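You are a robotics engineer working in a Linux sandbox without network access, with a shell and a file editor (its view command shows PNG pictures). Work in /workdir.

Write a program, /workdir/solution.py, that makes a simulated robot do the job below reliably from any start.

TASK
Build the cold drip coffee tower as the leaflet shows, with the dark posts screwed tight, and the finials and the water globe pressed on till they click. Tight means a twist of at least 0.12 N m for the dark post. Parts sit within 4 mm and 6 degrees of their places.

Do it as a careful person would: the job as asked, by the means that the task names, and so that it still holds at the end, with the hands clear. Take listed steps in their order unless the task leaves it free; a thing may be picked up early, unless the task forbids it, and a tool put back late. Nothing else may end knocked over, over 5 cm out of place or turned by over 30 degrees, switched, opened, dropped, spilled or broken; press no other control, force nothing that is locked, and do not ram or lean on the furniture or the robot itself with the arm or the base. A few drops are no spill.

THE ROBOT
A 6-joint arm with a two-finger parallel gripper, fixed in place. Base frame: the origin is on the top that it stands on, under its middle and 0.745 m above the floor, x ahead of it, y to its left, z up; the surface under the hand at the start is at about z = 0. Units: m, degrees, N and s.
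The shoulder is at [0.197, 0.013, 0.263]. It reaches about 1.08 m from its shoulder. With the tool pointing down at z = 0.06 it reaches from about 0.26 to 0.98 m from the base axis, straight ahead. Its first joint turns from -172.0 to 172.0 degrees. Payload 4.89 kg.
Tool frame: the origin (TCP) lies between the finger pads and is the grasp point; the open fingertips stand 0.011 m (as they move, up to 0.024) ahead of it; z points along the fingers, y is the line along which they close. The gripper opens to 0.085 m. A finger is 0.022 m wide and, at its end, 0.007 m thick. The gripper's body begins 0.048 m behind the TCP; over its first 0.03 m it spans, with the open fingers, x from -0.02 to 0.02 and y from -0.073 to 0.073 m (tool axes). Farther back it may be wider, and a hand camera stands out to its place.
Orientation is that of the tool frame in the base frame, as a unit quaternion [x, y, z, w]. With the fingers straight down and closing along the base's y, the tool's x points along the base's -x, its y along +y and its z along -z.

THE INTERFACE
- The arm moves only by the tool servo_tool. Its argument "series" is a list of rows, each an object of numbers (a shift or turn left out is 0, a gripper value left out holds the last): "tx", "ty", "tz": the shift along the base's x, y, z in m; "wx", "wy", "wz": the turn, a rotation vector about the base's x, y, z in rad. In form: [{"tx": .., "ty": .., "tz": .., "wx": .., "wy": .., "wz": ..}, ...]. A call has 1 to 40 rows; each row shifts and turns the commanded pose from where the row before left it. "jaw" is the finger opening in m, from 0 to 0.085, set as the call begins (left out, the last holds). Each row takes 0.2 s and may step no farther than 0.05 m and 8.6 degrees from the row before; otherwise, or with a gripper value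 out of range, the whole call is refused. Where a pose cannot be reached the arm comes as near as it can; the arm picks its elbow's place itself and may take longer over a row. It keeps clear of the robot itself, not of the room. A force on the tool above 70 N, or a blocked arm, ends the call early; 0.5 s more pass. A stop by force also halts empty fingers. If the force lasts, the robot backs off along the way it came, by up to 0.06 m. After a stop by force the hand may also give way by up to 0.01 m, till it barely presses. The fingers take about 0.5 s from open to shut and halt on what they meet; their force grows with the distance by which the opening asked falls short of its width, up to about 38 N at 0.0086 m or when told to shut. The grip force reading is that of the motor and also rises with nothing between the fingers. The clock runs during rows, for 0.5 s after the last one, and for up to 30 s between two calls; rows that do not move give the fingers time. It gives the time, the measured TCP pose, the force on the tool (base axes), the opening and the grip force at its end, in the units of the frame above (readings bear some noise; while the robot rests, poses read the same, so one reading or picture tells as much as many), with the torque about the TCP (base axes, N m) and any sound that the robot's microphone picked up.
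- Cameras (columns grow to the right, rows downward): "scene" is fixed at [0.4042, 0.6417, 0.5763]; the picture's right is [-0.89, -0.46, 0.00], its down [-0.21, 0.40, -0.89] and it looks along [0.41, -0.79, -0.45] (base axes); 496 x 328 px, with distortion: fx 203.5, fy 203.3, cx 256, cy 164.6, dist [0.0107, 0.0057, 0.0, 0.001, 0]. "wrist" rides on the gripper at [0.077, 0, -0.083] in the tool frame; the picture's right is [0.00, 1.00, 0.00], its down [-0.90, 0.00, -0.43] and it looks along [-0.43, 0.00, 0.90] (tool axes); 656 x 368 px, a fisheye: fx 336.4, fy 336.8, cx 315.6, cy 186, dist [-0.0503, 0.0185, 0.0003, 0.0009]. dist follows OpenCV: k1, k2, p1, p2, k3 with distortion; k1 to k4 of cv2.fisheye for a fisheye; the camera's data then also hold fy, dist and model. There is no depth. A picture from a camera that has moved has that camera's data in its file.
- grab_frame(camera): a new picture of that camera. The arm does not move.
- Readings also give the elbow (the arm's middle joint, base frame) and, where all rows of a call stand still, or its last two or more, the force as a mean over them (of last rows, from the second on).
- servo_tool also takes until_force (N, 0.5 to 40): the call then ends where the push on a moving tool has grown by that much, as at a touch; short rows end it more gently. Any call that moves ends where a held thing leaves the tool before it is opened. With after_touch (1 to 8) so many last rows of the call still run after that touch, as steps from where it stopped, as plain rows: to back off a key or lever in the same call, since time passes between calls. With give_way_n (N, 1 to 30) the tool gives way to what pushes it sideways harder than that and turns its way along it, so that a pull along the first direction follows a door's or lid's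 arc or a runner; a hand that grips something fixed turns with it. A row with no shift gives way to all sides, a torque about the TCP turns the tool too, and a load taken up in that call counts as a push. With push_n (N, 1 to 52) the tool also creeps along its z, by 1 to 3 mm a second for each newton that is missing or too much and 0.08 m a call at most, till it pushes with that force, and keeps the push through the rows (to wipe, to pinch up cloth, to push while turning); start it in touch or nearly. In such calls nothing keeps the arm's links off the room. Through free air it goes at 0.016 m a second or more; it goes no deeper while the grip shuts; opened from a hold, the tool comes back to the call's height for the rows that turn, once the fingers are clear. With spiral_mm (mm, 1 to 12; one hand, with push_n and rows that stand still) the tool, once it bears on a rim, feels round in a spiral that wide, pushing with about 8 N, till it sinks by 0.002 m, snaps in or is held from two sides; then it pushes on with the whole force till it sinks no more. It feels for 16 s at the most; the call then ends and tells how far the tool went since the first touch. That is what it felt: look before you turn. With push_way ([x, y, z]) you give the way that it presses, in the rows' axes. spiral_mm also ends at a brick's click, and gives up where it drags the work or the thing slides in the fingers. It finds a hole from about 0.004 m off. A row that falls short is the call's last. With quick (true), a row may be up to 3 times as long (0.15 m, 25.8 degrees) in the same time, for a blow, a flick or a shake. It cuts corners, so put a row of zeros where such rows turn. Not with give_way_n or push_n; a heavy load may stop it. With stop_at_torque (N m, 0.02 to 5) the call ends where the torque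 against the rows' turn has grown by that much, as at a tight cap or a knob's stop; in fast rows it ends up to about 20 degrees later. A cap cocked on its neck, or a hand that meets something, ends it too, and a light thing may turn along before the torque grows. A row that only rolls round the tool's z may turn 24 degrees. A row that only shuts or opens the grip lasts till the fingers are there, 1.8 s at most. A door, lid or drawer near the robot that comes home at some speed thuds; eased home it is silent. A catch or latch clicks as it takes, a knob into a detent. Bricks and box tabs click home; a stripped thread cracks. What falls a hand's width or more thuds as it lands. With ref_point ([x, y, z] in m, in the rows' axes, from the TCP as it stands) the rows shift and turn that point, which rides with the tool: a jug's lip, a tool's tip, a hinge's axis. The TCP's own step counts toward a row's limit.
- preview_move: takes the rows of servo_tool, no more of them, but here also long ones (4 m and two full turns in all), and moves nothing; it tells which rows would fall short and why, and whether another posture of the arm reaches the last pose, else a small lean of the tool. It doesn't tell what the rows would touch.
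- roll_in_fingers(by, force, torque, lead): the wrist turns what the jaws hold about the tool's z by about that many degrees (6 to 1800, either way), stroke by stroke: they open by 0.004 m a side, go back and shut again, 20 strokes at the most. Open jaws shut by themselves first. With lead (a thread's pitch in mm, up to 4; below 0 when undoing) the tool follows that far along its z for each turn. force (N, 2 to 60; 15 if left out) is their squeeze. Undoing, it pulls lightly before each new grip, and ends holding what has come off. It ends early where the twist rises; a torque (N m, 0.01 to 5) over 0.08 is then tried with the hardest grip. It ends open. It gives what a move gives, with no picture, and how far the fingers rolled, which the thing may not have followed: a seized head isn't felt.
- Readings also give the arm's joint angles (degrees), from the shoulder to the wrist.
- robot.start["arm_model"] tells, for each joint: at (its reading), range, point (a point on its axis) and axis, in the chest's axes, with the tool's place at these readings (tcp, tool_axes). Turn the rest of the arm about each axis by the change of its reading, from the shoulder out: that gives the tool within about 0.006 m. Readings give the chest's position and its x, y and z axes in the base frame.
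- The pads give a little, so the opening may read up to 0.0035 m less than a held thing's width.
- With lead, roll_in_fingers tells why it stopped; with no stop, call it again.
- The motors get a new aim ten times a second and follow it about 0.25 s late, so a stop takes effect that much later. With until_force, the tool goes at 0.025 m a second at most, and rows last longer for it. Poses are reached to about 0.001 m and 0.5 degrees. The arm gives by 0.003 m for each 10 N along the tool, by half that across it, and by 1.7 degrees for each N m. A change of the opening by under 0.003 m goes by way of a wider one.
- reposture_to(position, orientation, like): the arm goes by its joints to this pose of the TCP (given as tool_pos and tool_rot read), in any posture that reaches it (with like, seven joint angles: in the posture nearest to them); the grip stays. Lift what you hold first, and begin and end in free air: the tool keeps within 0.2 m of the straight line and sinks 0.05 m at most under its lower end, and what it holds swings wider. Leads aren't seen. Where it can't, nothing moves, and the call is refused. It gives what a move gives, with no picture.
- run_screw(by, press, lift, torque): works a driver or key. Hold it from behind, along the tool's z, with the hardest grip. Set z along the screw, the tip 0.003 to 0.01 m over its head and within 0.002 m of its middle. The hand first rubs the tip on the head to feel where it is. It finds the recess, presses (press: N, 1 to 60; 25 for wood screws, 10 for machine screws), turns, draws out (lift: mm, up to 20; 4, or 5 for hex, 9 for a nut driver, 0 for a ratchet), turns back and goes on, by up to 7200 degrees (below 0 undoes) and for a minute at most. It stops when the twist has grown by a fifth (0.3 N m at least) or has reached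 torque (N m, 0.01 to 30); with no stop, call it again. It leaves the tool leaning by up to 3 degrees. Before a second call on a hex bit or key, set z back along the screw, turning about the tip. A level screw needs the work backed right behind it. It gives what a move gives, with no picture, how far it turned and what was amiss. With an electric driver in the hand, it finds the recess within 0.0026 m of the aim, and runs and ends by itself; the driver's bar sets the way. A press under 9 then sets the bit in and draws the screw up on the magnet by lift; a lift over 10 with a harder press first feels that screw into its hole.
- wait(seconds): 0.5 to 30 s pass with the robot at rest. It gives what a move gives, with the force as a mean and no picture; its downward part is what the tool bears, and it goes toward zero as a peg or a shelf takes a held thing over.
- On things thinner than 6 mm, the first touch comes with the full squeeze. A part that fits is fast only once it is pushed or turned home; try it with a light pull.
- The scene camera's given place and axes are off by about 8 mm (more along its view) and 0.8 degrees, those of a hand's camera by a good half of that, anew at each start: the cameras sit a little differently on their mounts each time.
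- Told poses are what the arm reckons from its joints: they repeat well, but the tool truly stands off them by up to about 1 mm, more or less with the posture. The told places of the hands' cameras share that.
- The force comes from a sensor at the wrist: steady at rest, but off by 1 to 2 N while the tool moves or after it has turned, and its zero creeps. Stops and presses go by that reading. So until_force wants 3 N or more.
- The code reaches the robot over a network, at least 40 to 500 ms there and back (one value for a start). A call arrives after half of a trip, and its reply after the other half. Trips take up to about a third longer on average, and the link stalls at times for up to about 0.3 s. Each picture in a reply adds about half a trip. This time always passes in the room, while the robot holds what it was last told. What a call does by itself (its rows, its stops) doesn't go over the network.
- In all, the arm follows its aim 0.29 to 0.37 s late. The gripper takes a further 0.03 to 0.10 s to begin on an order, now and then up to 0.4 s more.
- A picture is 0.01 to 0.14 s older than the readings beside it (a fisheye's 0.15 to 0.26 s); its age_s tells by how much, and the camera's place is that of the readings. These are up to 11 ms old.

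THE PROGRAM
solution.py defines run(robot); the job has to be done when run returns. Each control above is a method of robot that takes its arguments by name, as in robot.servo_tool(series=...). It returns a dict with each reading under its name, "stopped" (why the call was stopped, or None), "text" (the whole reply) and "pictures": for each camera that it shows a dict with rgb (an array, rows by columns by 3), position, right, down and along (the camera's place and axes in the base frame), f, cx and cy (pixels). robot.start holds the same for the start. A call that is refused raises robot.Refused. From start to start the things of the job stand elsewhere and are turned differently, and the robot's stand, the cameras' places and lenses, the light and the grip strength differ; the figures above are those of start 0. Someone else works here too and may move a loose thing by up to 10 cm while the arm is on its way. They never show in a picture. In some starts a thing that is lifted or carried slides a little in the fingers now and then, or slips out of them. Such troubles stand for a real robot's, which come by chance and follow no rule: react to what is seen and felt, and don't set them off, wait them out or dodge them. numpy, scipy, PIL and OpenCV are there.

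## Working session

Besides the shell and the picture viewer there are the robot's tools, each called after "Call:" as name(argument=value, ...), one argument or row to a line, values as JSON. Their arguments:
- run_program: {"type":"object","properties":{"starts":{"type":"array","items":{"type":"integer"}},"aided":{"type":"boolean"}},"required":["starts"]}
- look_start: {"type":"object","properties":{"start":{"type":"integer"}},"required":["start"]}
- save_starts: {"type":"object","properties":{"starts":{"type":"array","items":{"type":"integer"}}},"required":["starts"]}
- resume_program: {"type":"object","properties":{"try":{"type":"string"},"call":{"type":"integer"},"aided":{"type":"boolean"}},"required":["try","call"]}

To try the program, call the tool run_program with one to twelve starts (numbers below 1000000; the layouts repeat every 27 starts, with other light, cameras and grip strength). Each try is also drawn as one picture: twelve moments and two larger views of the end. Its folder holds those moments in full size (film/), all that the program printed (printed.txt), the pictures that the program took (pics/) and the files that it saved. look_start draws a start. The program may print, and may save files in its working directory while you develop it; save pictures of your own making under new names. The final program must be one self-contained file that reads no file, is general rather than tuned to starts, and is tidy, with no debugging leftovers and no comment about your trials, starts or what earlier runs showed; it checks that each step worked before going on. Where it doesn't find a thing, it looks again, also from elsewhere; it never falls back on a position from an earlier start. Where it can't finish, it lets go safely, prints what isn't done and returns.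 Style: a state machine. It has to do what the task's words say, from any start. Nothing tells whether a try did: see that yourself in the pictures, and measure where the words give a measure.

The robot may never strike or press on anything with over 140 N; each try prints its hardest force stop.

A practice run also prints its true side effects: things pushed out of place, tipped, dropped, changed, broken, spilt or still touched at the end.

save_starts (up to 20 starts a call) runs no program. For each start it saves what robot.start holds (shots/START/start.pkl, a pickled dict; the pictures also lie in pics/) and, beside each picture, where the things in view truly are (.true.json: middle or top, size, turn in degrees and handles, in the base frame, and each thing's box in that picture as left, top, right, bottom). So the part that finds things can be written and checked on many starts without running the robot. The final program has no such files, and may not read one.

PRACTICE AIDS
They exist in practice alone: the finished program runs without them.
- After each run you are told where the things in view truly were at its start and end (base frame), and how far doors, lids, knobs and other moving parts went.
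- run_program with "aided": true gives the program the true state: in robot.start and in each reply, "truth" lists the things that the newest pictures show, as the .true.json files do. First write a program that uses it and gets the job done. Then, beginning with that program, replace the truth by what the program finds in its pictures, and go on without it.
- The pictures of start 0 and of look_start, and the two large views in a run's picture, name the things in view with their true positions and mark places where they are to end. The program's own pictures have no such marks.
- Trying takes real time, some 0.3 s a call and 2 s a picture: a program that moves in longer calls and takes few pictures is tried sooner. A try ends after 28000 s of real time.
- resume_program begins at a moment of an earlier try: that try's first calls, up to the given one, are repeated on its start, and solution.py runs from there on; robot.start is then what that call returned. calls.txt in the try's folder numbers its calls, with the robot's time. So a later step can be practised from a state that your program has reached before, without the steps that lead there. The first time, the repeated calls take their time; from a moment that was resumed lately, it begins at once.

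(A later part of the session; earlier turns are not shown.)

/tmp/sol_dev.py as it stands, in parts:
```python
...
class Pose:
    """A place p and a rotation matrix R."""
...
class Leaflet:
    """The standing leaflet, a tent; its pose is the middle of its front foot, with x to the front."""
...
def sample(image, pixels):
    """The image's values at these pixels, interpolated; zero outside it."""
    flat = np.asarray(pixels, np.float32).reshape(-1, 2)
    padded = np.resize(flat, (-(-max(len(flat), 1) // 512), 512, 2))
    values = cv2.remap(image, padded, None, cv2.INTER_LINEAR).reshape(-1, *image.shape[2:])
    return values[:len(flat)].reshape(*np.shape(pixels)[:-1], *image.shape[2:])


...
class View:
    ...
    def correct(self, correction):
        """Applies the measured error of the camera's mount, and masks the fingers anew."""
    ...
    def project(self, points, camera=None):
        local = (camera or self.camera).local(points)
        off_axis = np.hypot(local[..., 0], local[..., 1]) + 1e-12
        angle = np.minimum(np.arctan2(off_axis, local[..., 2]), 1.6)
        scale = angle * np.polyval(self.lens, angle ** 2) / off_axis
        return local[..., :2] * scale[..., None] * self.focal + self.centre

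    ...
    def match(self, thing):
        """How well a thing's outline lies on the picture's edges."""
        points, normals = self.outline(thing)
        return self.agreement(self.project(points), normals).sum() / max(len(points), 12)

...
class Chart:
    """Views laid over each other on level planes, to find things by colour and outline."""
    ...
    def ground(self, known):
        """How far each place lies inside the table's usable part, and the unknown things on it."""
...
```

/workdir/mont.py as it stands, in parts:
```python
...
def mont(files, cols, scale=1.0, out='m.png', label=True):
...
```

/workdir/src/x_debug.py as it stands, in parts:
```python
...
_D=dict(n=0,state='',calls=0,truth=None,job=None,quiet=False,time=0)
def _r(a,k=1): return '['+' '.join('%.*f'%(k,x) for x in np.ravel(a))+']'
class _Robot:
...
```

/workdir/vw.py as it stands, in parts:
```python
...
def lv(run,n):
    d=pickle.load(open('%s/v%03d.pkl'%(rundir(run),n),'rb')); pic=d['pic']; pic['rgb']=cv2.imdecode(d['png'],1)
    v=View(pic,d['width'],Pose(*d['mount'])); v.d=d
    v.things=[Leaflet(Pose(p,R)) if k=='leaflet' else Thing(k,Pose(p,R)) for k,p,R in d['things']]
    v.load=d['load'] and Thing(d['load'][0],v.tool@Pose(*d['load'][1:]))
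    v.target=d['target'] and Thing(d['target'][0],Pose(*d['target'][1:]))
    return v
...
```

Call:
run_program(
  starts=[0,8,11],
  aided=true,
)

```text
start 0: the program ran to its end; ended at 1039 s after 521 calls; force stops 0; side effects: none; picture: runs/020_start0/film.png
truly, at the start (base frame, m): tower base middle [0.637, -0.17, 0.018], turned 131.0 degrees; pale post middle [0.784, -0.477, 0.082], turned 132.0 degrees; pale post middle [0.744, -0.433, 0.082], turned 132.0 degrees; pale post middle [0.704, -0.388, 0.082], turned 132.0 degrees; coffee carafe middle [0.469, -0.109, 0.041], turned 132.0 degrees; wide ring plate middle [0.853, -0.229, 0.005], turned -147.0 degrees; grounds glass middle [0.482, 0.256, 0.035], turned 124.0 degrees; ceramic filter middle [0.606, 0.015, 0.025], turned -88.0 degrees; drip dish middle [0.505, 0.025, 0.009], turned 139.0 degrees; valve plate middle [1.033, -0.357, 0.005], turned 57.0 degrees; drip valve middle [0.9, -0.423, 0.026], turned -46.0 degrees; globe lid middle [0.481, 0.133, 0.016], turned 115.0 degrees; dark post middle [0.829, -0.437, 0.079], turned 132.0 degrees; brass finial middle [0.61, 0.096, 0.013], turned 144.0 degrees; dark post middle [0.788, -0.393, 0.079], turned 132.0 degrees; brass finial middle [0.704, 0.063, 0.013], turned -138.0 degrees
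truly, at the end (base frame, m): tower base middle [0.637, -0.17, 0.018], turned 131.0 degrees; pale post middle [0.697, -0.191, 0.188], turned 153.0 degrees; pale post middle [0.588, -0.211, 0.188], turned -148.0 degrees; pale post middle [0.624, -0.107, 0.188], turned 93.0 degrees; coffee carafe middle [0.637, -0.169, 0.065], turned 142.0 degrees; wide ring plate middle [0.652, -0.175, 0.121], turned -109.0 degrees; grounds glass middle [0.636, -0.169, 0.153], turned 76.0 degrees; drip dish middle [0.636, -0.169, 0.19], turned 161.0 degrees; valve plate middle [0.633, -0.153, 0.235], turned 11.0 degrees; drip valve middle [0.635, -0.169, 0.236], turned -104.0 degrees; globe lid middle [0.635, -0.169, 0.338], turned 86.0 degrees; dark post middle [0.697, -0.191, 0.083], turned 90.0 degrees; brass finial middle [0.624, -0.107, 0.253], turned 84.0 degrees; dark post middle [0.588, -0.212, 0.083], turned 93.0 degrees; brass finial middle [0.697, -0.191, 0.253], turned -153.0 degrees; dark post middle [0.625, -0.107, 0.083], turned 113.0 degrees
[0.2 -0.2 3.4] F [0.0, -0.1, 0.5] w 0.0281
    fit v84 base x16 dof3 score 0.72 n887 d[-0.5 -0.1 0.0] r[0.0 0.0 0.1] err[-0.8 1.5 -4.5]
    fit v84 valve x1 dof3 score 0.74 n92 d[-0.9 -0.1 -0.8] r[0.0 0.0 0.0] err[-0.1 1.4 1.2]
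== step 16 globe [0.377 0.038 0.000] tilt -0 skew 0  call 470 t 968.5
    fit v85 globe x1 dof2 score 0.71 n326 d[0.7 -0.3 0.0] r[0.0 0.0 0.0] 
    fit v85 globe x1 dof2 score 0.71 n326 d[0.7 -0.3 0.0] r[0.0 0.0 0.0] 
    feel 6 from [-0.2 0.2 38.0] to [-0.2 0.0 0.5] F [0.7, 0.7, 1.3] w 0.0744
    fit v86 globe x1 dof2 score 0.75 n204 d[0.7 0.4 0.0] r[0.0 0.0 0.0] 
    gripped 0.0496 37.0 load [-1.1 0.3 85.9]
   AIM call 484 t 989.3
    held v87 match 0.70 -> 0.70 [-0.0 0.0 0.0] lean 0.0 
    fit v87 base x16 dof3 score 0.75 n629 d[0.2 -0.3 0.0] r[0.0 0.0 -0.0] err[-0.7 1.2 -4.5]
    fit v87 valve plate x1 dof3 score 0.86 n118 d[-0.3 0.1 0.0] r[0.0 0.0 -0.0] 
   ! servo_tool snap stopped in row 12: the force on the tool changed by as much as was asked; the commanded pose now lies on the row's line, as far along as the tool got  [0.3, 0.4, 1.0] 0.0496
    feel 5 from [0.2 0.2 21.5] to [0.6 -0.1 3.7] F [0.4, 0.5, 0.6] w 0.0496
    feel 18 from [0.6 -0.1 10.7] to [0.4 -0.4 10.6] F [0.9, -0.6, 0.7] w 0.0496
    fit v88 base x16 dof3 score 0.74 n597 d[-0.3 -0.2 0.0] r[0.0 0.0 0.1] err[-1.1 1.2 -4.5]
    fit v88 globe x1 dof3 score 0.65 n326 d[-1.1 -0.0 -1.0] r[0.0 0.0 0.0] 
== step 17 lid [0.481 0.134 0.000] tilt -0 skew 0  call 496 t 1004.1
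    fit v89 lid x1 dof2 score 0.84 n156 d[0.3 -0.2 0.0] r[0.0 0.0 0.0] err[0.4 0.6 -0.5]
    fit v89 lid x1 dof2 score 0.84 n156 d[0.3 -0.2 0.0] r[0.0 0.0 0.0] err[0.4 0.6 -0.5]
    feel 6 from [-0.4 0.1 38.2] to [0.2 0.0 0.1] F [-0.4, 0.5, -0.3] w 0.04
    fit v90 lid x1 dof2 score 0.80 n101 d[-0.1 0.7 0.0] r[0.0 0.0 0.0] err[0.3 0.3 -0.5]
    gripped 0.0178 37.7 load [-0.1 0.2 42.2]
   AIM call 510 t 1025.7
    held v91 match 0.83 -> 0.83 [-0.0 0.0 0.0] lean 0.0 err[0.4 0.6 0.0] size[0.056 0.056 0.031]
    fit v91 base x16 dof3 score 0.73 n548 d[0.3 -0.0 0.0] r[0.0 0.0 -0.0] err[-0.8 1.0 -4.5]
    fit v91 globe x1 dof2 score 0.72 n174 d[-1.0 -0.0 0.0] r[0.0 0.0 0.0] 
    feel 5 from [-0.1 0.3 14.3] to [0.2 -0.1 4.5] F [0.4, -0.4, 0.0] w 0.0178
    fit v92 base x17 dof3 score 0.71 n711 d[-0.4 0.2 0.0] r[0.0 0.0 0.0] err[-1.0 1.4 -4.5]
    fit v92 lid x1 dof3 score 0.85 n156 d[-1.1 0.0 -0.7] r[0.0 0.0 0.0] err[0.1 0.9 0.3]
   LEAVE call 520 t 1036.9
The tower is built.
real time 886 cpu 33 calls 521

start 8: the program ran to its end; ended at 1180 s after 505 calls; force stops 0; side effects: none; picture: runs/020_start8/film.png
truly, at the start (base frame, m): tower base middle [0.665, -0.164, 0.018], turned -135.0 degrees; pale post middle [0.825, -0.434, 0.082], turned 145.0 degrees; pale post middle [0.776, -0.399, 0.082], turned 145.0 degrees; pale post middle [0.727, -0.365, 0.082], turned 145.0 degrees; coffee carafe middle [0.301, -0.157, 0.041], turned -38.0 degrees; wide ring plate middle [0.874, -0.216, 0.005], turned -53.0 degrees; grounds glass middle [0.455, 0.165, 0.035], turned -160.0 degrees; ceramic filter middle [0.723, -0.038, 0.025], turned -41.0 degrees; drip dish middle [0.573, 0.101, 0.009], turned 161.0 degrees; valve plate middle [1.031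, -0.329, 0.005], turned 122.0 degrees; drip valve middle [0.623, -0.309, 0.026], turned 28.0 degrees; globe lid middle [0.525, -0.074, 0.016], turned 149.0 degrees; dark post middle [0.86, -0.385, 0.079], turned 145.0 degrees; brass finial middle [0.777, 0.002, 0.013], turned 160.0 degrees; dark post middle [0.811, -0.35, 0.079], turned 145.0 degrees; brass finial middle [0.443, -0.123, 0.013], turned -20.0 degrees
truly, at the end (base frame, m): tower base middle [0.664, -0.163, 0.018], turned -135.0 degrees; pale post middle [0.602, -0.18, 0.188], turned -159.0 degrees; pale post middle [0.68, -0.101, 0.188], turned 81.0 degrees; coffee carafe middle [0.663, -0.163, 0.065], turned -3.0 degrees; wide ring plate middle [0.668, -0.147, 0.121], turned -15.0 degrees; grounds glass middle [0.663, -0.162, 0.153], turned 175.0 degrees; ceramic filter middle [0.663, -0.161, 0.155], turned 34.0 degrees; drip dish middle [0.662, -0.162, 0.19], turned 137.0 degrees; valve plate middle [0.675, -0.174, 0.235], turned -135.0 degrees; drip valve middle [0.663, -0.162, 0.236], turned 24.0 degrees; globe lid middle [0.662, -0.161, 0.338], turned 154.0 degrees; brass finial middle [0.71, -0.208, 0.253], turned 156.0 degrees; dark post middle [0.602, -0.18, 0.083], turned 107.0 degrees; brass finial middle [0.602, -0.18, 0.253], turned -14.0 degrees; dark post middle [0.68, -0.101, 0.083], turned 117.0 degrees; brass finial middle [0.68, -0.101, 0.253], turned 37.0 degrees
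3.9] F [-0.6, 0.5, 0.5] w 0.0281
    fit v78 base x16 dof3 score 0.75 n1020 d[-0.3 0.5 0.0] r[0.0 0.0 0.1] err[-0.4 1.7 -4.5]
    fit v78 valve x1 dof3 score 0.61 n98 d[-1.1 -0.2 -0.5] r[0.0 0.0 0.0] err[-0.3 1.4 1.5]
== step 16 globe [0.370 0.010 0.000] tilt -0 skew 0  call 453 t 1091.0
    fit v79 globe x1 dof2 score 0.68 n328 d[1.1 -0.0 0.0] r[0.0 0.0 0.0] 
    fit v79 globe x1 dof2 score 0.68 n328 d[1.1 -0.0 0.0] r[0.0 0.0 0.0] 
    feel 6 from [-0.3 0.5 38.3] to [-0.2 0.4 -0.2] F [0.1, -0.5, 0.0] w 0.0744
    fit v80 globe x1 dof2 score 0.76 n202 d[0.1 0.9 0.0] r[0.0 0.0 0.0] 
    gripped 0.0512 42.9 load [-0.9 0.2 85.0]
   AIM call 466 t 1117.4
    held v81 match 0.73 -> 0.73 [-0.0 0.0 0.0] lean 0.0 
    fit v81 base x16 dof3 score 0.79 n606 d[-0.1 -0.3 0.0] r[0.0 0.0 -0.1] err[-0.6 1.5 -4.5]
    fit v81 valve plate x1 dof3 score 0.84 n114 d[-0.4 0.2 0.0] r[0.0 0.0 0.1] 
   ! servo_tool snap stopped in row 12: the force on the tool changed by as much as was asked; the commanded pose now lies on the row's line, as far along as the tool got  [-0.1, -0.3, 1.0] 0.0512
    feel 5 from [-0.7 0.3 21.5] to [0.6 -0.5 3.9] F [0.0, -0.4, 0.4] w 0.0512
    feel 18 from [0.6 -0.5 10.9] to [0.7 -0.4 10.9] F [-0.1, -0.2, 0.6] w 0.0512
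    fit v82 base x16 dof3 score 0.79 n551 d[0.1 -0.3 0.0] r[0.0 0.0 -0.0] err[-0.7 1.2 -4.5]
    fit v82 globe x1 dof3 score 0.70 n327 d[-1.0 0.4 -0.9] r[0.0 0.0 0.0] 
== step 17 lid [0.525 -0.073 0.000] tilt -0 skew 0  call 480 t 1138.1
    fit v83 lid x1 dof2 score 0.81 n156 d[0.5 -0.5 0.0] r[0.0 0.0 0.0] err[0.1 0.2 -0.5]
    fit v83 lid x1 dof2 score 0.81 n156 d[0.5 -0.5 0.0] r[0.0 0.0 0.0] err[0.1 0.2 -0.5]
    feel 6 from [0.1 0.6 38.0] to [0.3 0.5 0.4] F [-0.3, 0.2, -0.5] w 0.0396
    fit v84 lid x1 dof2 score 0.69 n101 d[0.4 1.2 0.0] r[0.0 0.0 0.0] err[0.0 0.1 -0.5]
    gripped 0.018 42.8 load [-0.9 0.3 42.7]
   AIM call 494 t 1163.1
    held v85 match 0.57 -> 0.57 [-0.0 0.0 0.0] lean 0.0 err[-0.4 0.5 -0.5] size[0.056 0.056 0.031]
    fit v85 base x16 dof3 score 0.77 n518 d[-0.0 0.1 0.0] r[0.0 0.0 0.1] err[-0.7 1.3 -4.5]
    fit v85 globe x1 dof2 score 0.71 n178 d[-0.8 0.4 0.0] r[0.0 0.0 0.0] 
    feel 5 from [-0.1 -0.4 14.2] to [-0.1 0.3 3.0] F [0.2, -0.2, -0.3] w 0.018
    fit v86 base x17 dof3 score 0.71 n687 d[-0.3 0.2 0.0] r[0.0 0.0 -0.2] err[-0.9 1.6 -4.5]
    fit v86 lid x1 dof3 score 0.83 n156 d[-1.6 1.0 -0.5] r[0.0 0.0 0.0] err[0.2 1.2 0.5]
   LEAVE call 504 t 1177.2
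The tower is built.
real time 944 cpu 31 calls 505

start 11: the program ran to its end; ended at 1356 s after 551 calls; force stops 0; side effects: none; picture: runs/020_start11/film.png
truly, at the start (base frame, m): tower base middle [0.675, -0.177, 0.018], turned 134.0 degrees; pale post middle [0.795, -0.468, 0.082], turned 120.0 degrees; pale post middle [0.765, -0.416, 0.082], turned 120.0 degrees; pale post middle [0.735, -0.364, 0.082], turned 120.0 degrees; coffee carafe middle [0.369, -0.035, 0.041], turned 69.0 degrees; wide ring plate middle [0.869, -0.248, 0.005], turned -47.0 degrees; grounds glass middle [0.711, -0.012, 0.035], turned -48.0 degrees; ceramic filter middle [0.532, -0.227, 0.025], turned 65.0 degrees; drip dish middle [0.617, 0.042, 0.009], turned -44.0 degrees; valve plate middle [1.033, -0.342, 0.005], turned 12.0 degrees; drip valve middle [0.502, -0.107, 0.026], turned -116.0 degrees; globe lid middle [0.552, 0.143, 0.016], turned 70.0 degrees; dark post middle [0.847, -0.438, 0.079], turned 120.0 degrees; brass finial middle [0.606, -0.035, 0.013], turned -42.0 degrees; dark post middle [0.817, -0.386, 0.079], turned 120.0 degrees; brass finial middle [0.466, 0.138, 0.013], turned -63.0 degrees
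truly, at the end (base frame, m): tower base middle [0.675, -0.178, 0.018], turned 133.0 degrees; pale post middle [0.628, -0.222, 0.188], turned -157.0 degrees; pale post middle [0.66, -0.116, 0.188], turned 84.0 degrees; coffee carafe middle [0.675, -0.178, 0.065], turned 89.0 degrees; wide ring plate middle [0.691, -0.183, 0.121], turned -107.0 degrees; grounds glass middle [0.675, -0.178, 0.153], turned -64.0 degrees; ceramic filter middle [0.675, -0.179, 0.155], turned 78.0 degrees; drip dish middle [0.675, -0.178, 0.19], turned -105.0 degrees; valve plate middle [0.671, -0.163, 0.235], turned 13.0 degrees; drip valve middle [0.674, -0.178, 0.236], turned -103.0 degrees; globe lid middle [0.674, -0.179, 0.338], turned 43.0 degrees; brass finial middle [0.737, -0.196, 0.253], turned -5.0 degrees; dark post middle [0.629, -0.222, 0.083], turned 94.0 degrees; brass finial middle [0.628, -0.222, 0.253], turned -54.0 degrees; dark post middle [0.66, -0.115, 0.083], turned 104.0 degrees; brass finial middle [0.66, -0.116, 0.253], turned 127.0 degrees
 -0.7, -0.2] w 0.0281
    fit v87 base x16 dof3 score 0.77 n974 d[-0.0 -0.3 0.0] r[0.0 0.0 0.0] err[-0.6 -0.8 -4.5]
    fit v87 valve x1 dof3 score 0.73 n100 d[-0.0 -0.4 -0.3] r[0.0 0.0 0.0] err[-0.8 -0.2 1.7]
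== step 16 globe [0.482 0.034 0.000] tilt -0 skew 0  call 499 t 1258.3
    fit v88 globe x1 dof2 score 0.70 n327 d[1.4 -0.2 0.0] r[0.0 0.0 0.0] 
    fit v88 globe x1 dof2 score 0.70 n327 d[1.4 -0.2 0.0] r[0.0 0.0 0.0] 
    feel 6 from [-0.1 -0.4 37.9] to [0.3 -0.4 0.1] F [-0.3, -0.5, -0.6] w 0.0748
    fit v89 globe x1 dof2 score 0.74 n204 d[0.5 -0.6 0.0] r[0.0 0.0 0.0] 
    gripped 0.0508 32.1 load [0.1 0.4 85.4]
   AIM call 513 t 1286.6
    held v90 match 0.70 -> 0.70 [0.0 -0.0 0.0] lean 0.0 
    fit v90 base x16 dof3 score 0.73 n588 d[0.0 0.4 0.0] r[0.0 0.0 -0.0] err[-0.4 -0.4 -4.5]
    fit v90 valve plate x1 dof3 score 0.87 n118 d[0.1 -0.3 0.0] r[0.0 0.0 0.0] 
   ! servo_tool snap stopped in row 12: the force on the tool changed by as much as was asked; the commanded pose now lies on the row's line, as far along as the tool got  [-0.8, -0.5, 1.1] 0.0508
    feel 5 from [-0.1 0.2 20.7] to [0.3 0.2 3.6] F [-0.7, -0.3, 1.0] w 0.0508
    feel 18 from [0.3 0.2 10.6] to [0.2 0.1 10.2] F [0.4, 0.9, -0.3] w 0.0508
    fit v91 base x16 dof3 score 0.75 n555 d[-0.3 0.0 0.0] r[0.0 0.0 0.0] err[-0.7 -0.2 -4.5]
    fit v91 globe x1 dof3 score 0.65 n327 d[-0.4 -1.0 -0.8] r[0.0 0.0 0.0] 
== step 17 lid [0.551 0.143 0.000] tilt -0 skew 0  call 525 t 1306.5
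    fit v92 lid x1 dof2 score 0.87 n156 d[0.1 -0.6 0.0] r[0.0 0.0 0.0] err[-0.5 -0.2 -0.5]
    fit v92 lid x1 dof2 score 0.87 n156 d[0.1 -0.6 0.0] r[0.0 0.0 0.0] err[-0.5 -0.2 -0.5]
    feel 6 from [-0.3 0.4 37.9] to [-0.3 0.4 0.4] F [-0.6, 0.9, 0.0] w 0.04
    fit v93 lid x1 dof2 score 0.78 n100 d[0.4 -0.1 0.0] r[0.0 0.0 0.0] err[-0.1 -0.3 -0.5]
    gripped 0.018 32.4 load [-0.4 0.5 42.6]
   AIM call 539 t 1335.9
    held v94 match 0.83 -> 0.83 [-0.0 0.0 0.0] lean 0.0 err[0.7 -0.7 -0.4] size[0.056 0.056 0.031]
    fit v94 base x16 dof3 score 0.72 n529 d[0.5 0.0 0.0] r[0.0 0.0 0.1] err[-0.2 -0.4 -4.5]
    fit v94 globe x1 dof2 score 0.75 n165 d[-0.2 -0.8 0.0] r[0.0 0.0 0.0] 
    feel 5 from [-0.2 0.3 14.2] to [0.6 -0.0 4.4] F [-0.4, 0.4, -0.7] w 0.018
    fit v95 base x17 dof3 score 0.76 n678 d[-0.3 -0.3 0.0] r[0.0 0.0 -0.3] err[-0.6 -0.6 -4.5]
    fit v95 lid x1 dof3 score 0.85 n156 d[0.3 -0.3 -0.8] r[0.0 0.0 0.0] err[0.5 -0.0 0.2]
   LEAVE call 550 t 1353.1
The tower is built.
real time 1090 cpu 36 calls 551
```

```bash
cd /workdir
cat > sm.py <<'E'
import sys,glob,re,os
for d in sorted(glob.glob('runs/%s*'%sys.argv[1]),key=lambda d:int(re.findall(r'start(\d+)',d)[0])):
    f=d+'/log.txt' if os.path.exists(d+'/log.txt') else d+'/printed.txt'
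    L=open(f).read().split('\n'); print('#####',d); cur='';pecks=0;out=[];low=[]
    def flush():
        global pecks
        if pecks>1: out.append('%s:%d pecks'%(cur,pecks))
        pecks=0
    for l in L:
        if l.startswith('== step'):
            flush(); m=re.match(r'== step (\d+) ([a-z ]+) \[',l); cur=m[1]+' '+m[2]
            if 'spot' in l: out.append('shift '+m[2]+(' skew' if 'skew 0' not in l else ''))
        elif l.startswith('    feel 5'): pecks+=1
        elif 'SLID' in l: out.append('\n  '+cur+' '+l.strip()[:120])
        elif l.startswith('   !'):
            if 'snap' in l and 'force on the tool ch' in l or 'roll_in' in l and ('None None 10' in l or 'torque asked' in l): continue
            out.append('\n  '+cur+' '+l.strip()[:130])
        elif l.startswith('   found'): out.append(l.strip()[:200].replace('np.float32',''))
        elif l and not l.startswith((' ','==')): flush(); out.append('\n  '+cur+' >> '+l[:160])
        elif l.startswith('  File') : out.append('\n'+l)
        m=re.match(r'    fit v(\d+) ([a-z ]+) x\d+ dof\d score (\S+) n(\d+)',l)
        if m and float(m[3])<.45 and int(m[4])>0 and m[2]!='studs': low.append('v%s %s %s'%(m[1],m[2],m[3]))
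    print(' | '.join(out)); 
    if low: print('  low:',', '.join(dict.fromkeys(low)))
E
python sm.py 020
python - <<'E'
f='/workdir/src/x_debug.py'
s=open(f).read()
s=s.replace("def _r(a,k=1):","""_print=print
def print(*a):
    t=' '.join(map(str,a)); open('log.txt','a').write(t+'\\n')
    if not t.startswith((' ','==')): _print(t)
def _r(a,k=1):""")
open(f,'w').write(s)
E
cp -r src keep/src_v2
```

```text
##### runs/020_start0
found 18 of 18 [] mount [5.3 -0.7 -6.5] | shift valve plate | 
  6 filter >> APPROACH: the filter is not where it was | found 12 of 12 [] mount [5.3 -0.7 -6.5] | 
  17 lid >> The tower is built. | 
  17 lid >> real time 886 cpu 33 calls 521
  low: v39 filter 0.01, v39 filter 0.08, v53 pale post 0.41, v79 pale post 0.33
##### runs/020_start8
found 18 of 18 [('rack', 0.89)] mount [0.5 1.0 -9.3] | shift valve plate skew | 
  0 valve plate SLID v13 match 0.67 -> 0.71 [-1.4 0.0 2.3] lean 0.0 err[-16.6 6.8 -2.7] size[0.136 0.122 0.010] | 
  17 lid >> The tower is built. | 
  17 lid >> real time 944 cpu 31 calls 505
  low: v48 pale post 0.37, v49 dark post 0.43, v57 dark post 0.42
##### runs/020_start11
found 18 of 18 [] mount [0.2 2.1 -6.6] | shift valve plate skew | 
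  0 valve plate >> CHECK: the valve plate is not seen where it was put | found 18 of 18 [] mount [0.2 2.1 -6.6] | 0 dark post:3 pecks | 1 dark post:2 pecks | shift dark post | 
  17 lid >> The tower is built. | 
  17 lid >> real time 1090 cpu 36 calls 551
  low: v14 valve plate 0.22
```

```bash
cd /workdir; head -16 runs/020_start11/printed.txt | cut -c1-150; head -14 runs/020_start8/printed.txt | cut -c1-150; python vw.py 020_start11 11 12 13 14 z=1.1
```

```text
   SURVEY call 0 t 0
    fit v1 base x2 dof3 score 0.76 n3092 d[-0.1 -0.2 0.0] r[0.0 0.0 0.2] err[-0.5 -0.4 -4.5]
   found 18 of 18 [] mount [0.2 2.1 -6.6]
== step 0 valve plate [1.036 -0.358 0.000] tilt 36 skew 24 spot [0.480 0.250 0.000] call 30 t 50.3
    fit v11 valve plate x1 dof3 score 0.85 n395 d[-2.1 -0.2 0.0] r[0.0 0.0 0.4] 
    fit v11 valve plate x1 dof3 score 0.85 n395 d[-2.1 -0.2 0.0] r[0.0 0.0 0.4] 
    feel 6 from [-0.7 -0.4 37.9] to [-0.3 -0.0 0.1] F [-0.5, -0.3, 0.7] w 0.0653
    fit v12 valve plate x1 dof3 score 0.54 n106 d[3.7 0.5 0.0] r[0.0 0.0 -2.6] 
    gripped 0.0244 31.5 load [-42.8 -2.4 66.4]
    held v13 match 0.49 -> 0.49 [-0.0 0.0 0.0] lean 0.0 err[19.1 -8.6 0.1] size[0.136 0.122 0.010]
    feel 4 from [-0.9 -1.0 26.7] to [-0.4 -1.0 6.1] F [0.7, -0.5, 0.4] w 0.0244
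    fit v14 valve plate x1 dof3 score 0.22 n348 d[0.2 -0.0 0.0] r[0.0 0.0 0.6] 
CHECK: the valve plate is not seen where it was put
   RECOVER call 53 t 109.8
   SURVEY call 54 t 112.4
    fit v15 base x2 dof3 score 0.76 n2945 d[0.3 0.0 0.0] r[0.0 0.0 -0.2] err[-0.8 -0.6 -4.5]
   SURVEY call 0 t 0
    fit v1 base x2 dof3 score 0.79 n3094 d[0.0 -0.1 0.0] r[0.0 0.0 0.2] err[-0.4 1.0 -4.5]
   found 18 of 18 [('rack', 0.89)] mount [0.5 1.0 -9.3]
== step 0 valve plate [1.045 -0.319 0.000] tilt -30 skew -12 spot [0.465 0.265 0.000] call 31 t 46.8
    fit v11 valve plate x1 dof3 score 0.95 n395 d[0.4 0.3 0.0] r[0.0 0.0 0.1] 
    fit v11 valve plate x1 dof3 score 0.95 n395 d[0.4 0.3 0.0] r[0.0 0.0 0.1] 
    feel 6 from [-0.0 -0.9 38.9] to [0.1 -0.6 0.1] F [-0.1, -0.2, 0.2] w 0.056
    fit v12 valve plate x1 dof3 score 0.69 n368 d[-2.4 -0.1 0.0] r[0.0 0.0 7.5] 
    gripped 0.0256 42.3 load [46.3 -8.2 61.4]
    SLID v13 match 0.67 -> 0.71 [-1.4 0.0 2.3] lean 0.0 err[-16.6 6.8 -2.7] size[0.136 0.122 0.010]
    feel 4 from [0.6 -0.6 26.5] to [0.8 -0.7 3.0] F [0.5, 0.0, 0.5] w 0.0256
    fit v14 valve plate x1 dof3 score 0.95 n395 d[0.7 0.3 0.0] r[0.0 0.0 0.3] 
== step 0 dark post [0.762 -0.315 0.020] tilt -0 skew 0  call 55 t 104.7
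    fit v15 dark post x1 dof2 score 0.76 n207 d[-0.6 0.1 0.0] r[0.0 0.0 0.0] 
```

View /workdir/pics/m1.png

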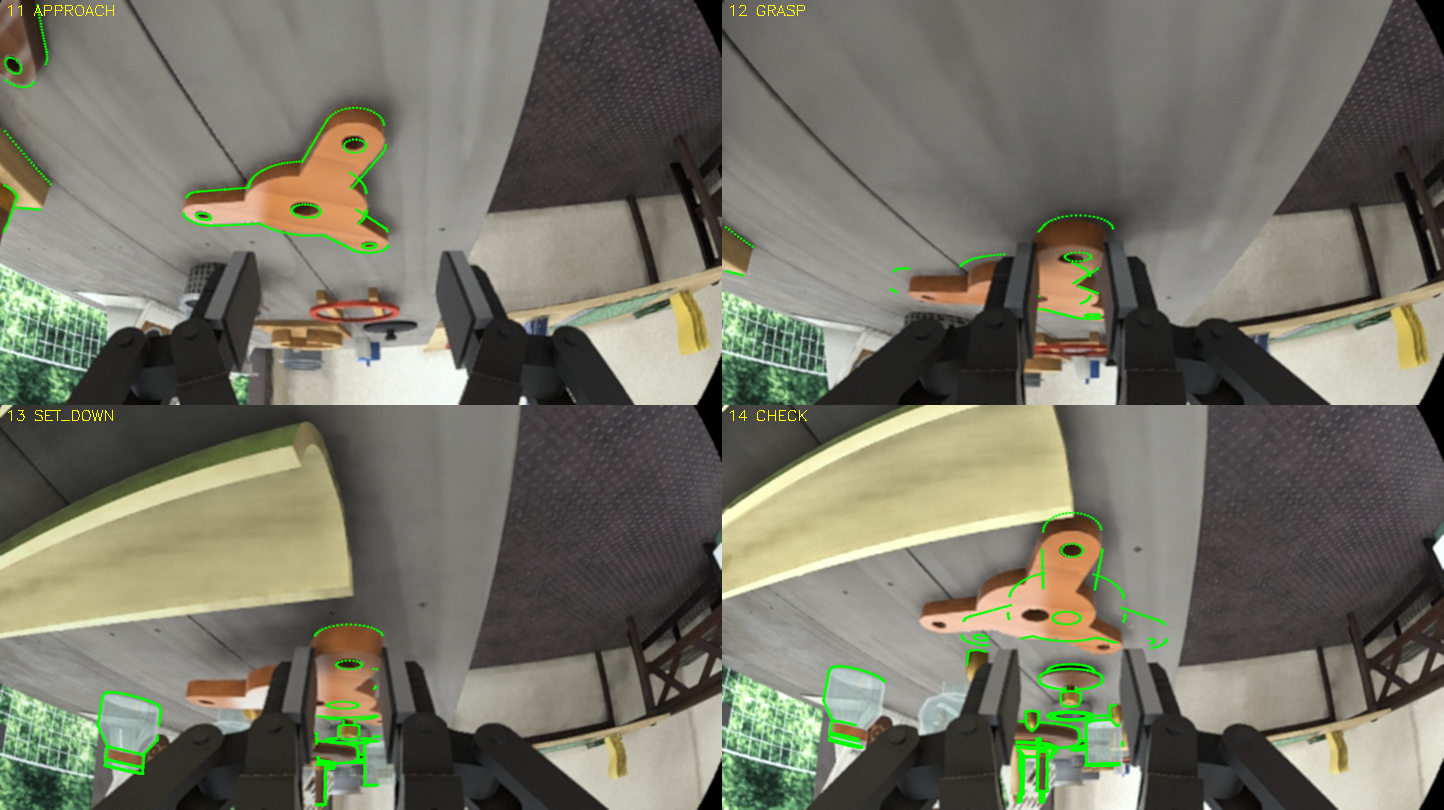

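```bash
cd /workdir; cat > t14.py <<'E'
from vw import *
def lines(L):
    W,H,D=Leaflet.WIDTH/2,Leaflet.HEIGHT,Leaflet.DEPTH
    c=[(0,-W,0),(0,W,0),(-D/2,W,H),(-D/2,-W,H),(0,-W,0)]
    return L.pose(np.vstack([np.linspace(a,b,40) for a,b in zip(c,c[1:])]+[np.linspace((-D/2,s*W,H),(-D,s*W,0),30) for s in(-1,1)]))
ims=[]
for run,ns in (('020_start11',(1,2,3,13)),('020_start8',(1,2,3,4))):
    L=[t for t in lv(run,11).things if t.kind=='leaflet'][0]; print(L.pose.p,L.pose.yaw); m=lv(run,11).d['mount']
    for n in ns:
        v=lv(run,n); v.correct(Pose(*m)); im=v.rgb[...,::-1].copy()
        for u in v.project(lines(L)): cv2.circle(im,tuple(np.round(u).astype(int)),1,(0,0,255),-1)
        ims.append(im)
mont(ims,2,1,'pics/m1.png')
E
python t14.py
```

```text
[ 0.544 -0.31   0.   ] 46.0
[ 0.55  -0.316  0.   ] 46.0
```

View /workdir/pics/m1.png

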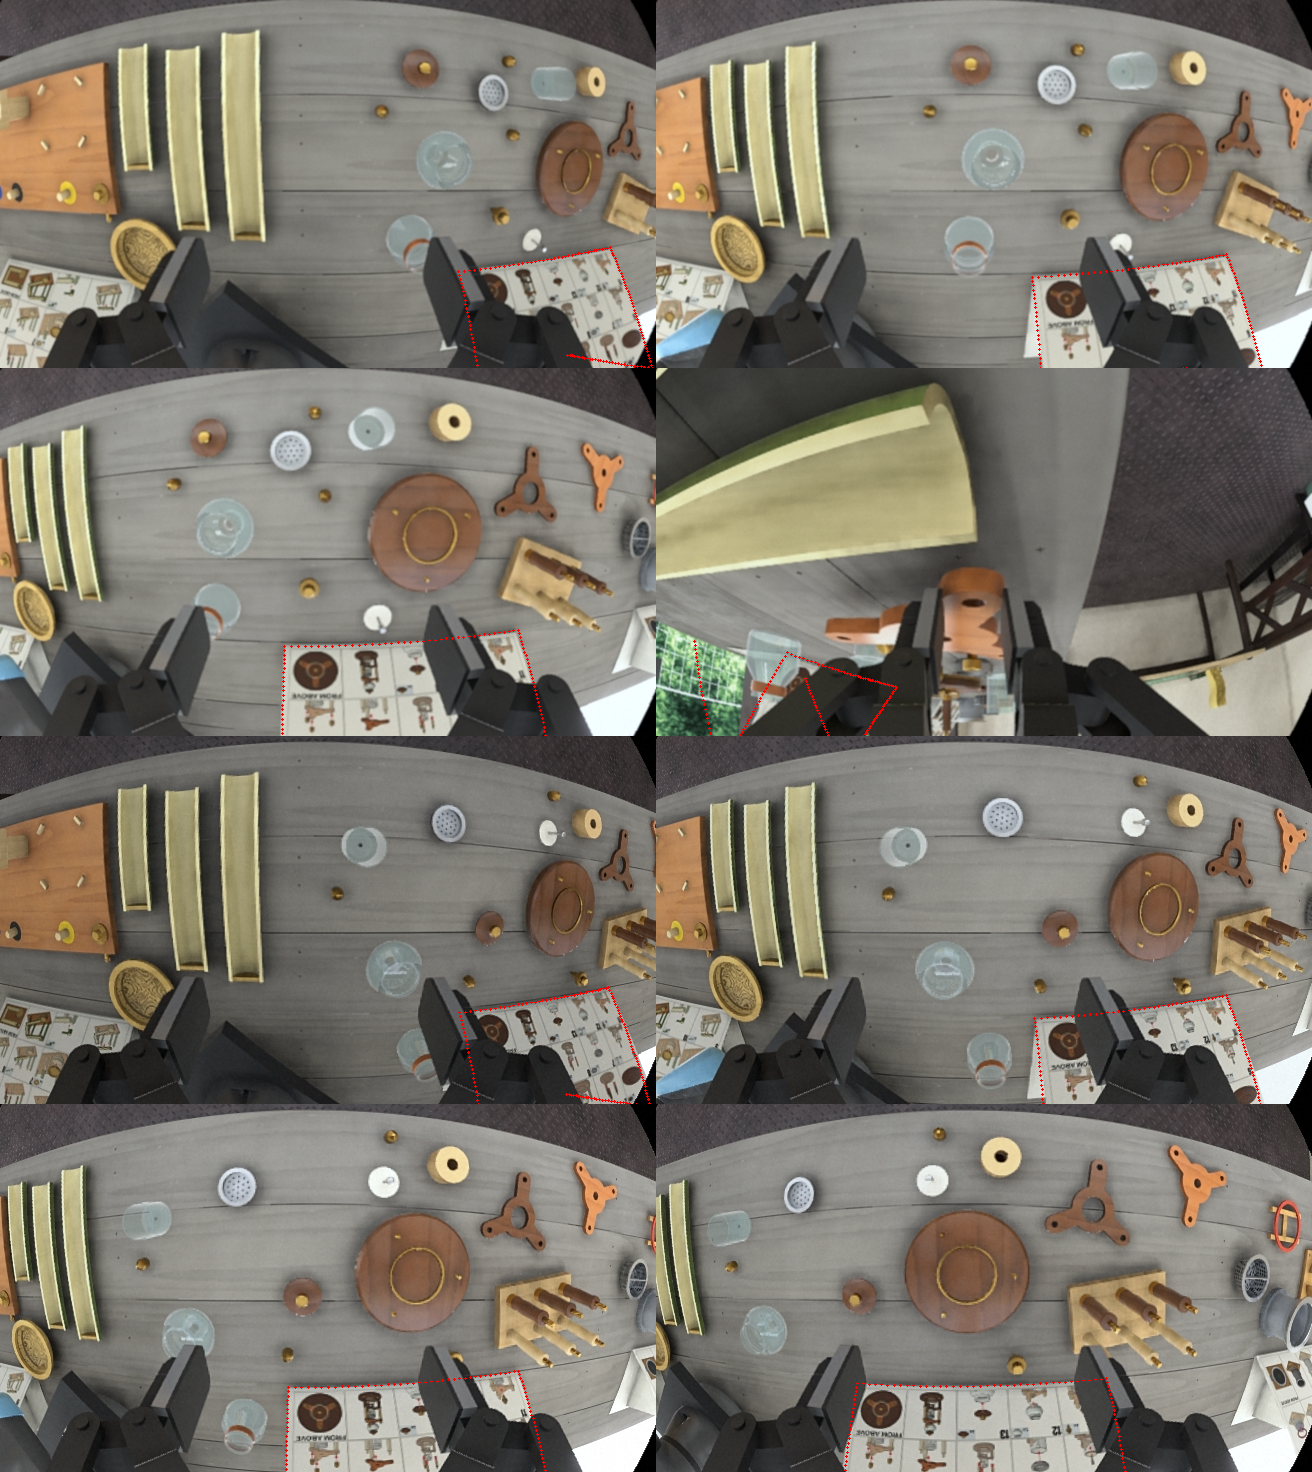

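```bash
cd /workdir; cat > t15.py <<'E'
from vw import *
ims=[]
for run in ('020_start11','020_start8','020_start0','019_start1','019_start5'):
    v=lv(run,11); m=Pose(*v.d['mount']); V=[lv(run,n) for n in range(1,6)]
    for u in V: u.correct(m)
    c=Chart(V); known=[t for t in v.things if t.kind!='clutter']
    g,unk=c.ground(known)
    rgb=np.median([sample(u.rgb,u.project(c.places)) for u in V[0:5:2]],0).astype(np.uint8)[...,::-1].copy()
    rgb[g==0]=rgb[g==0]//2+np.array([0,0,90],np.uint8)
    for t in unk: q=((t.pose.p-c.CORNER)/c.STEP).astype(int); cv2.circle(rgb,(int(q[1]),int(q[0])),9,(0,255,0),1)
    ims.append(rgb[::-1,::-1].copy()); print(len(unk))
mont(ims,3,.8,'pics/m1.png')
E
python t15.py
```

```text
20
22
17
35
16
```

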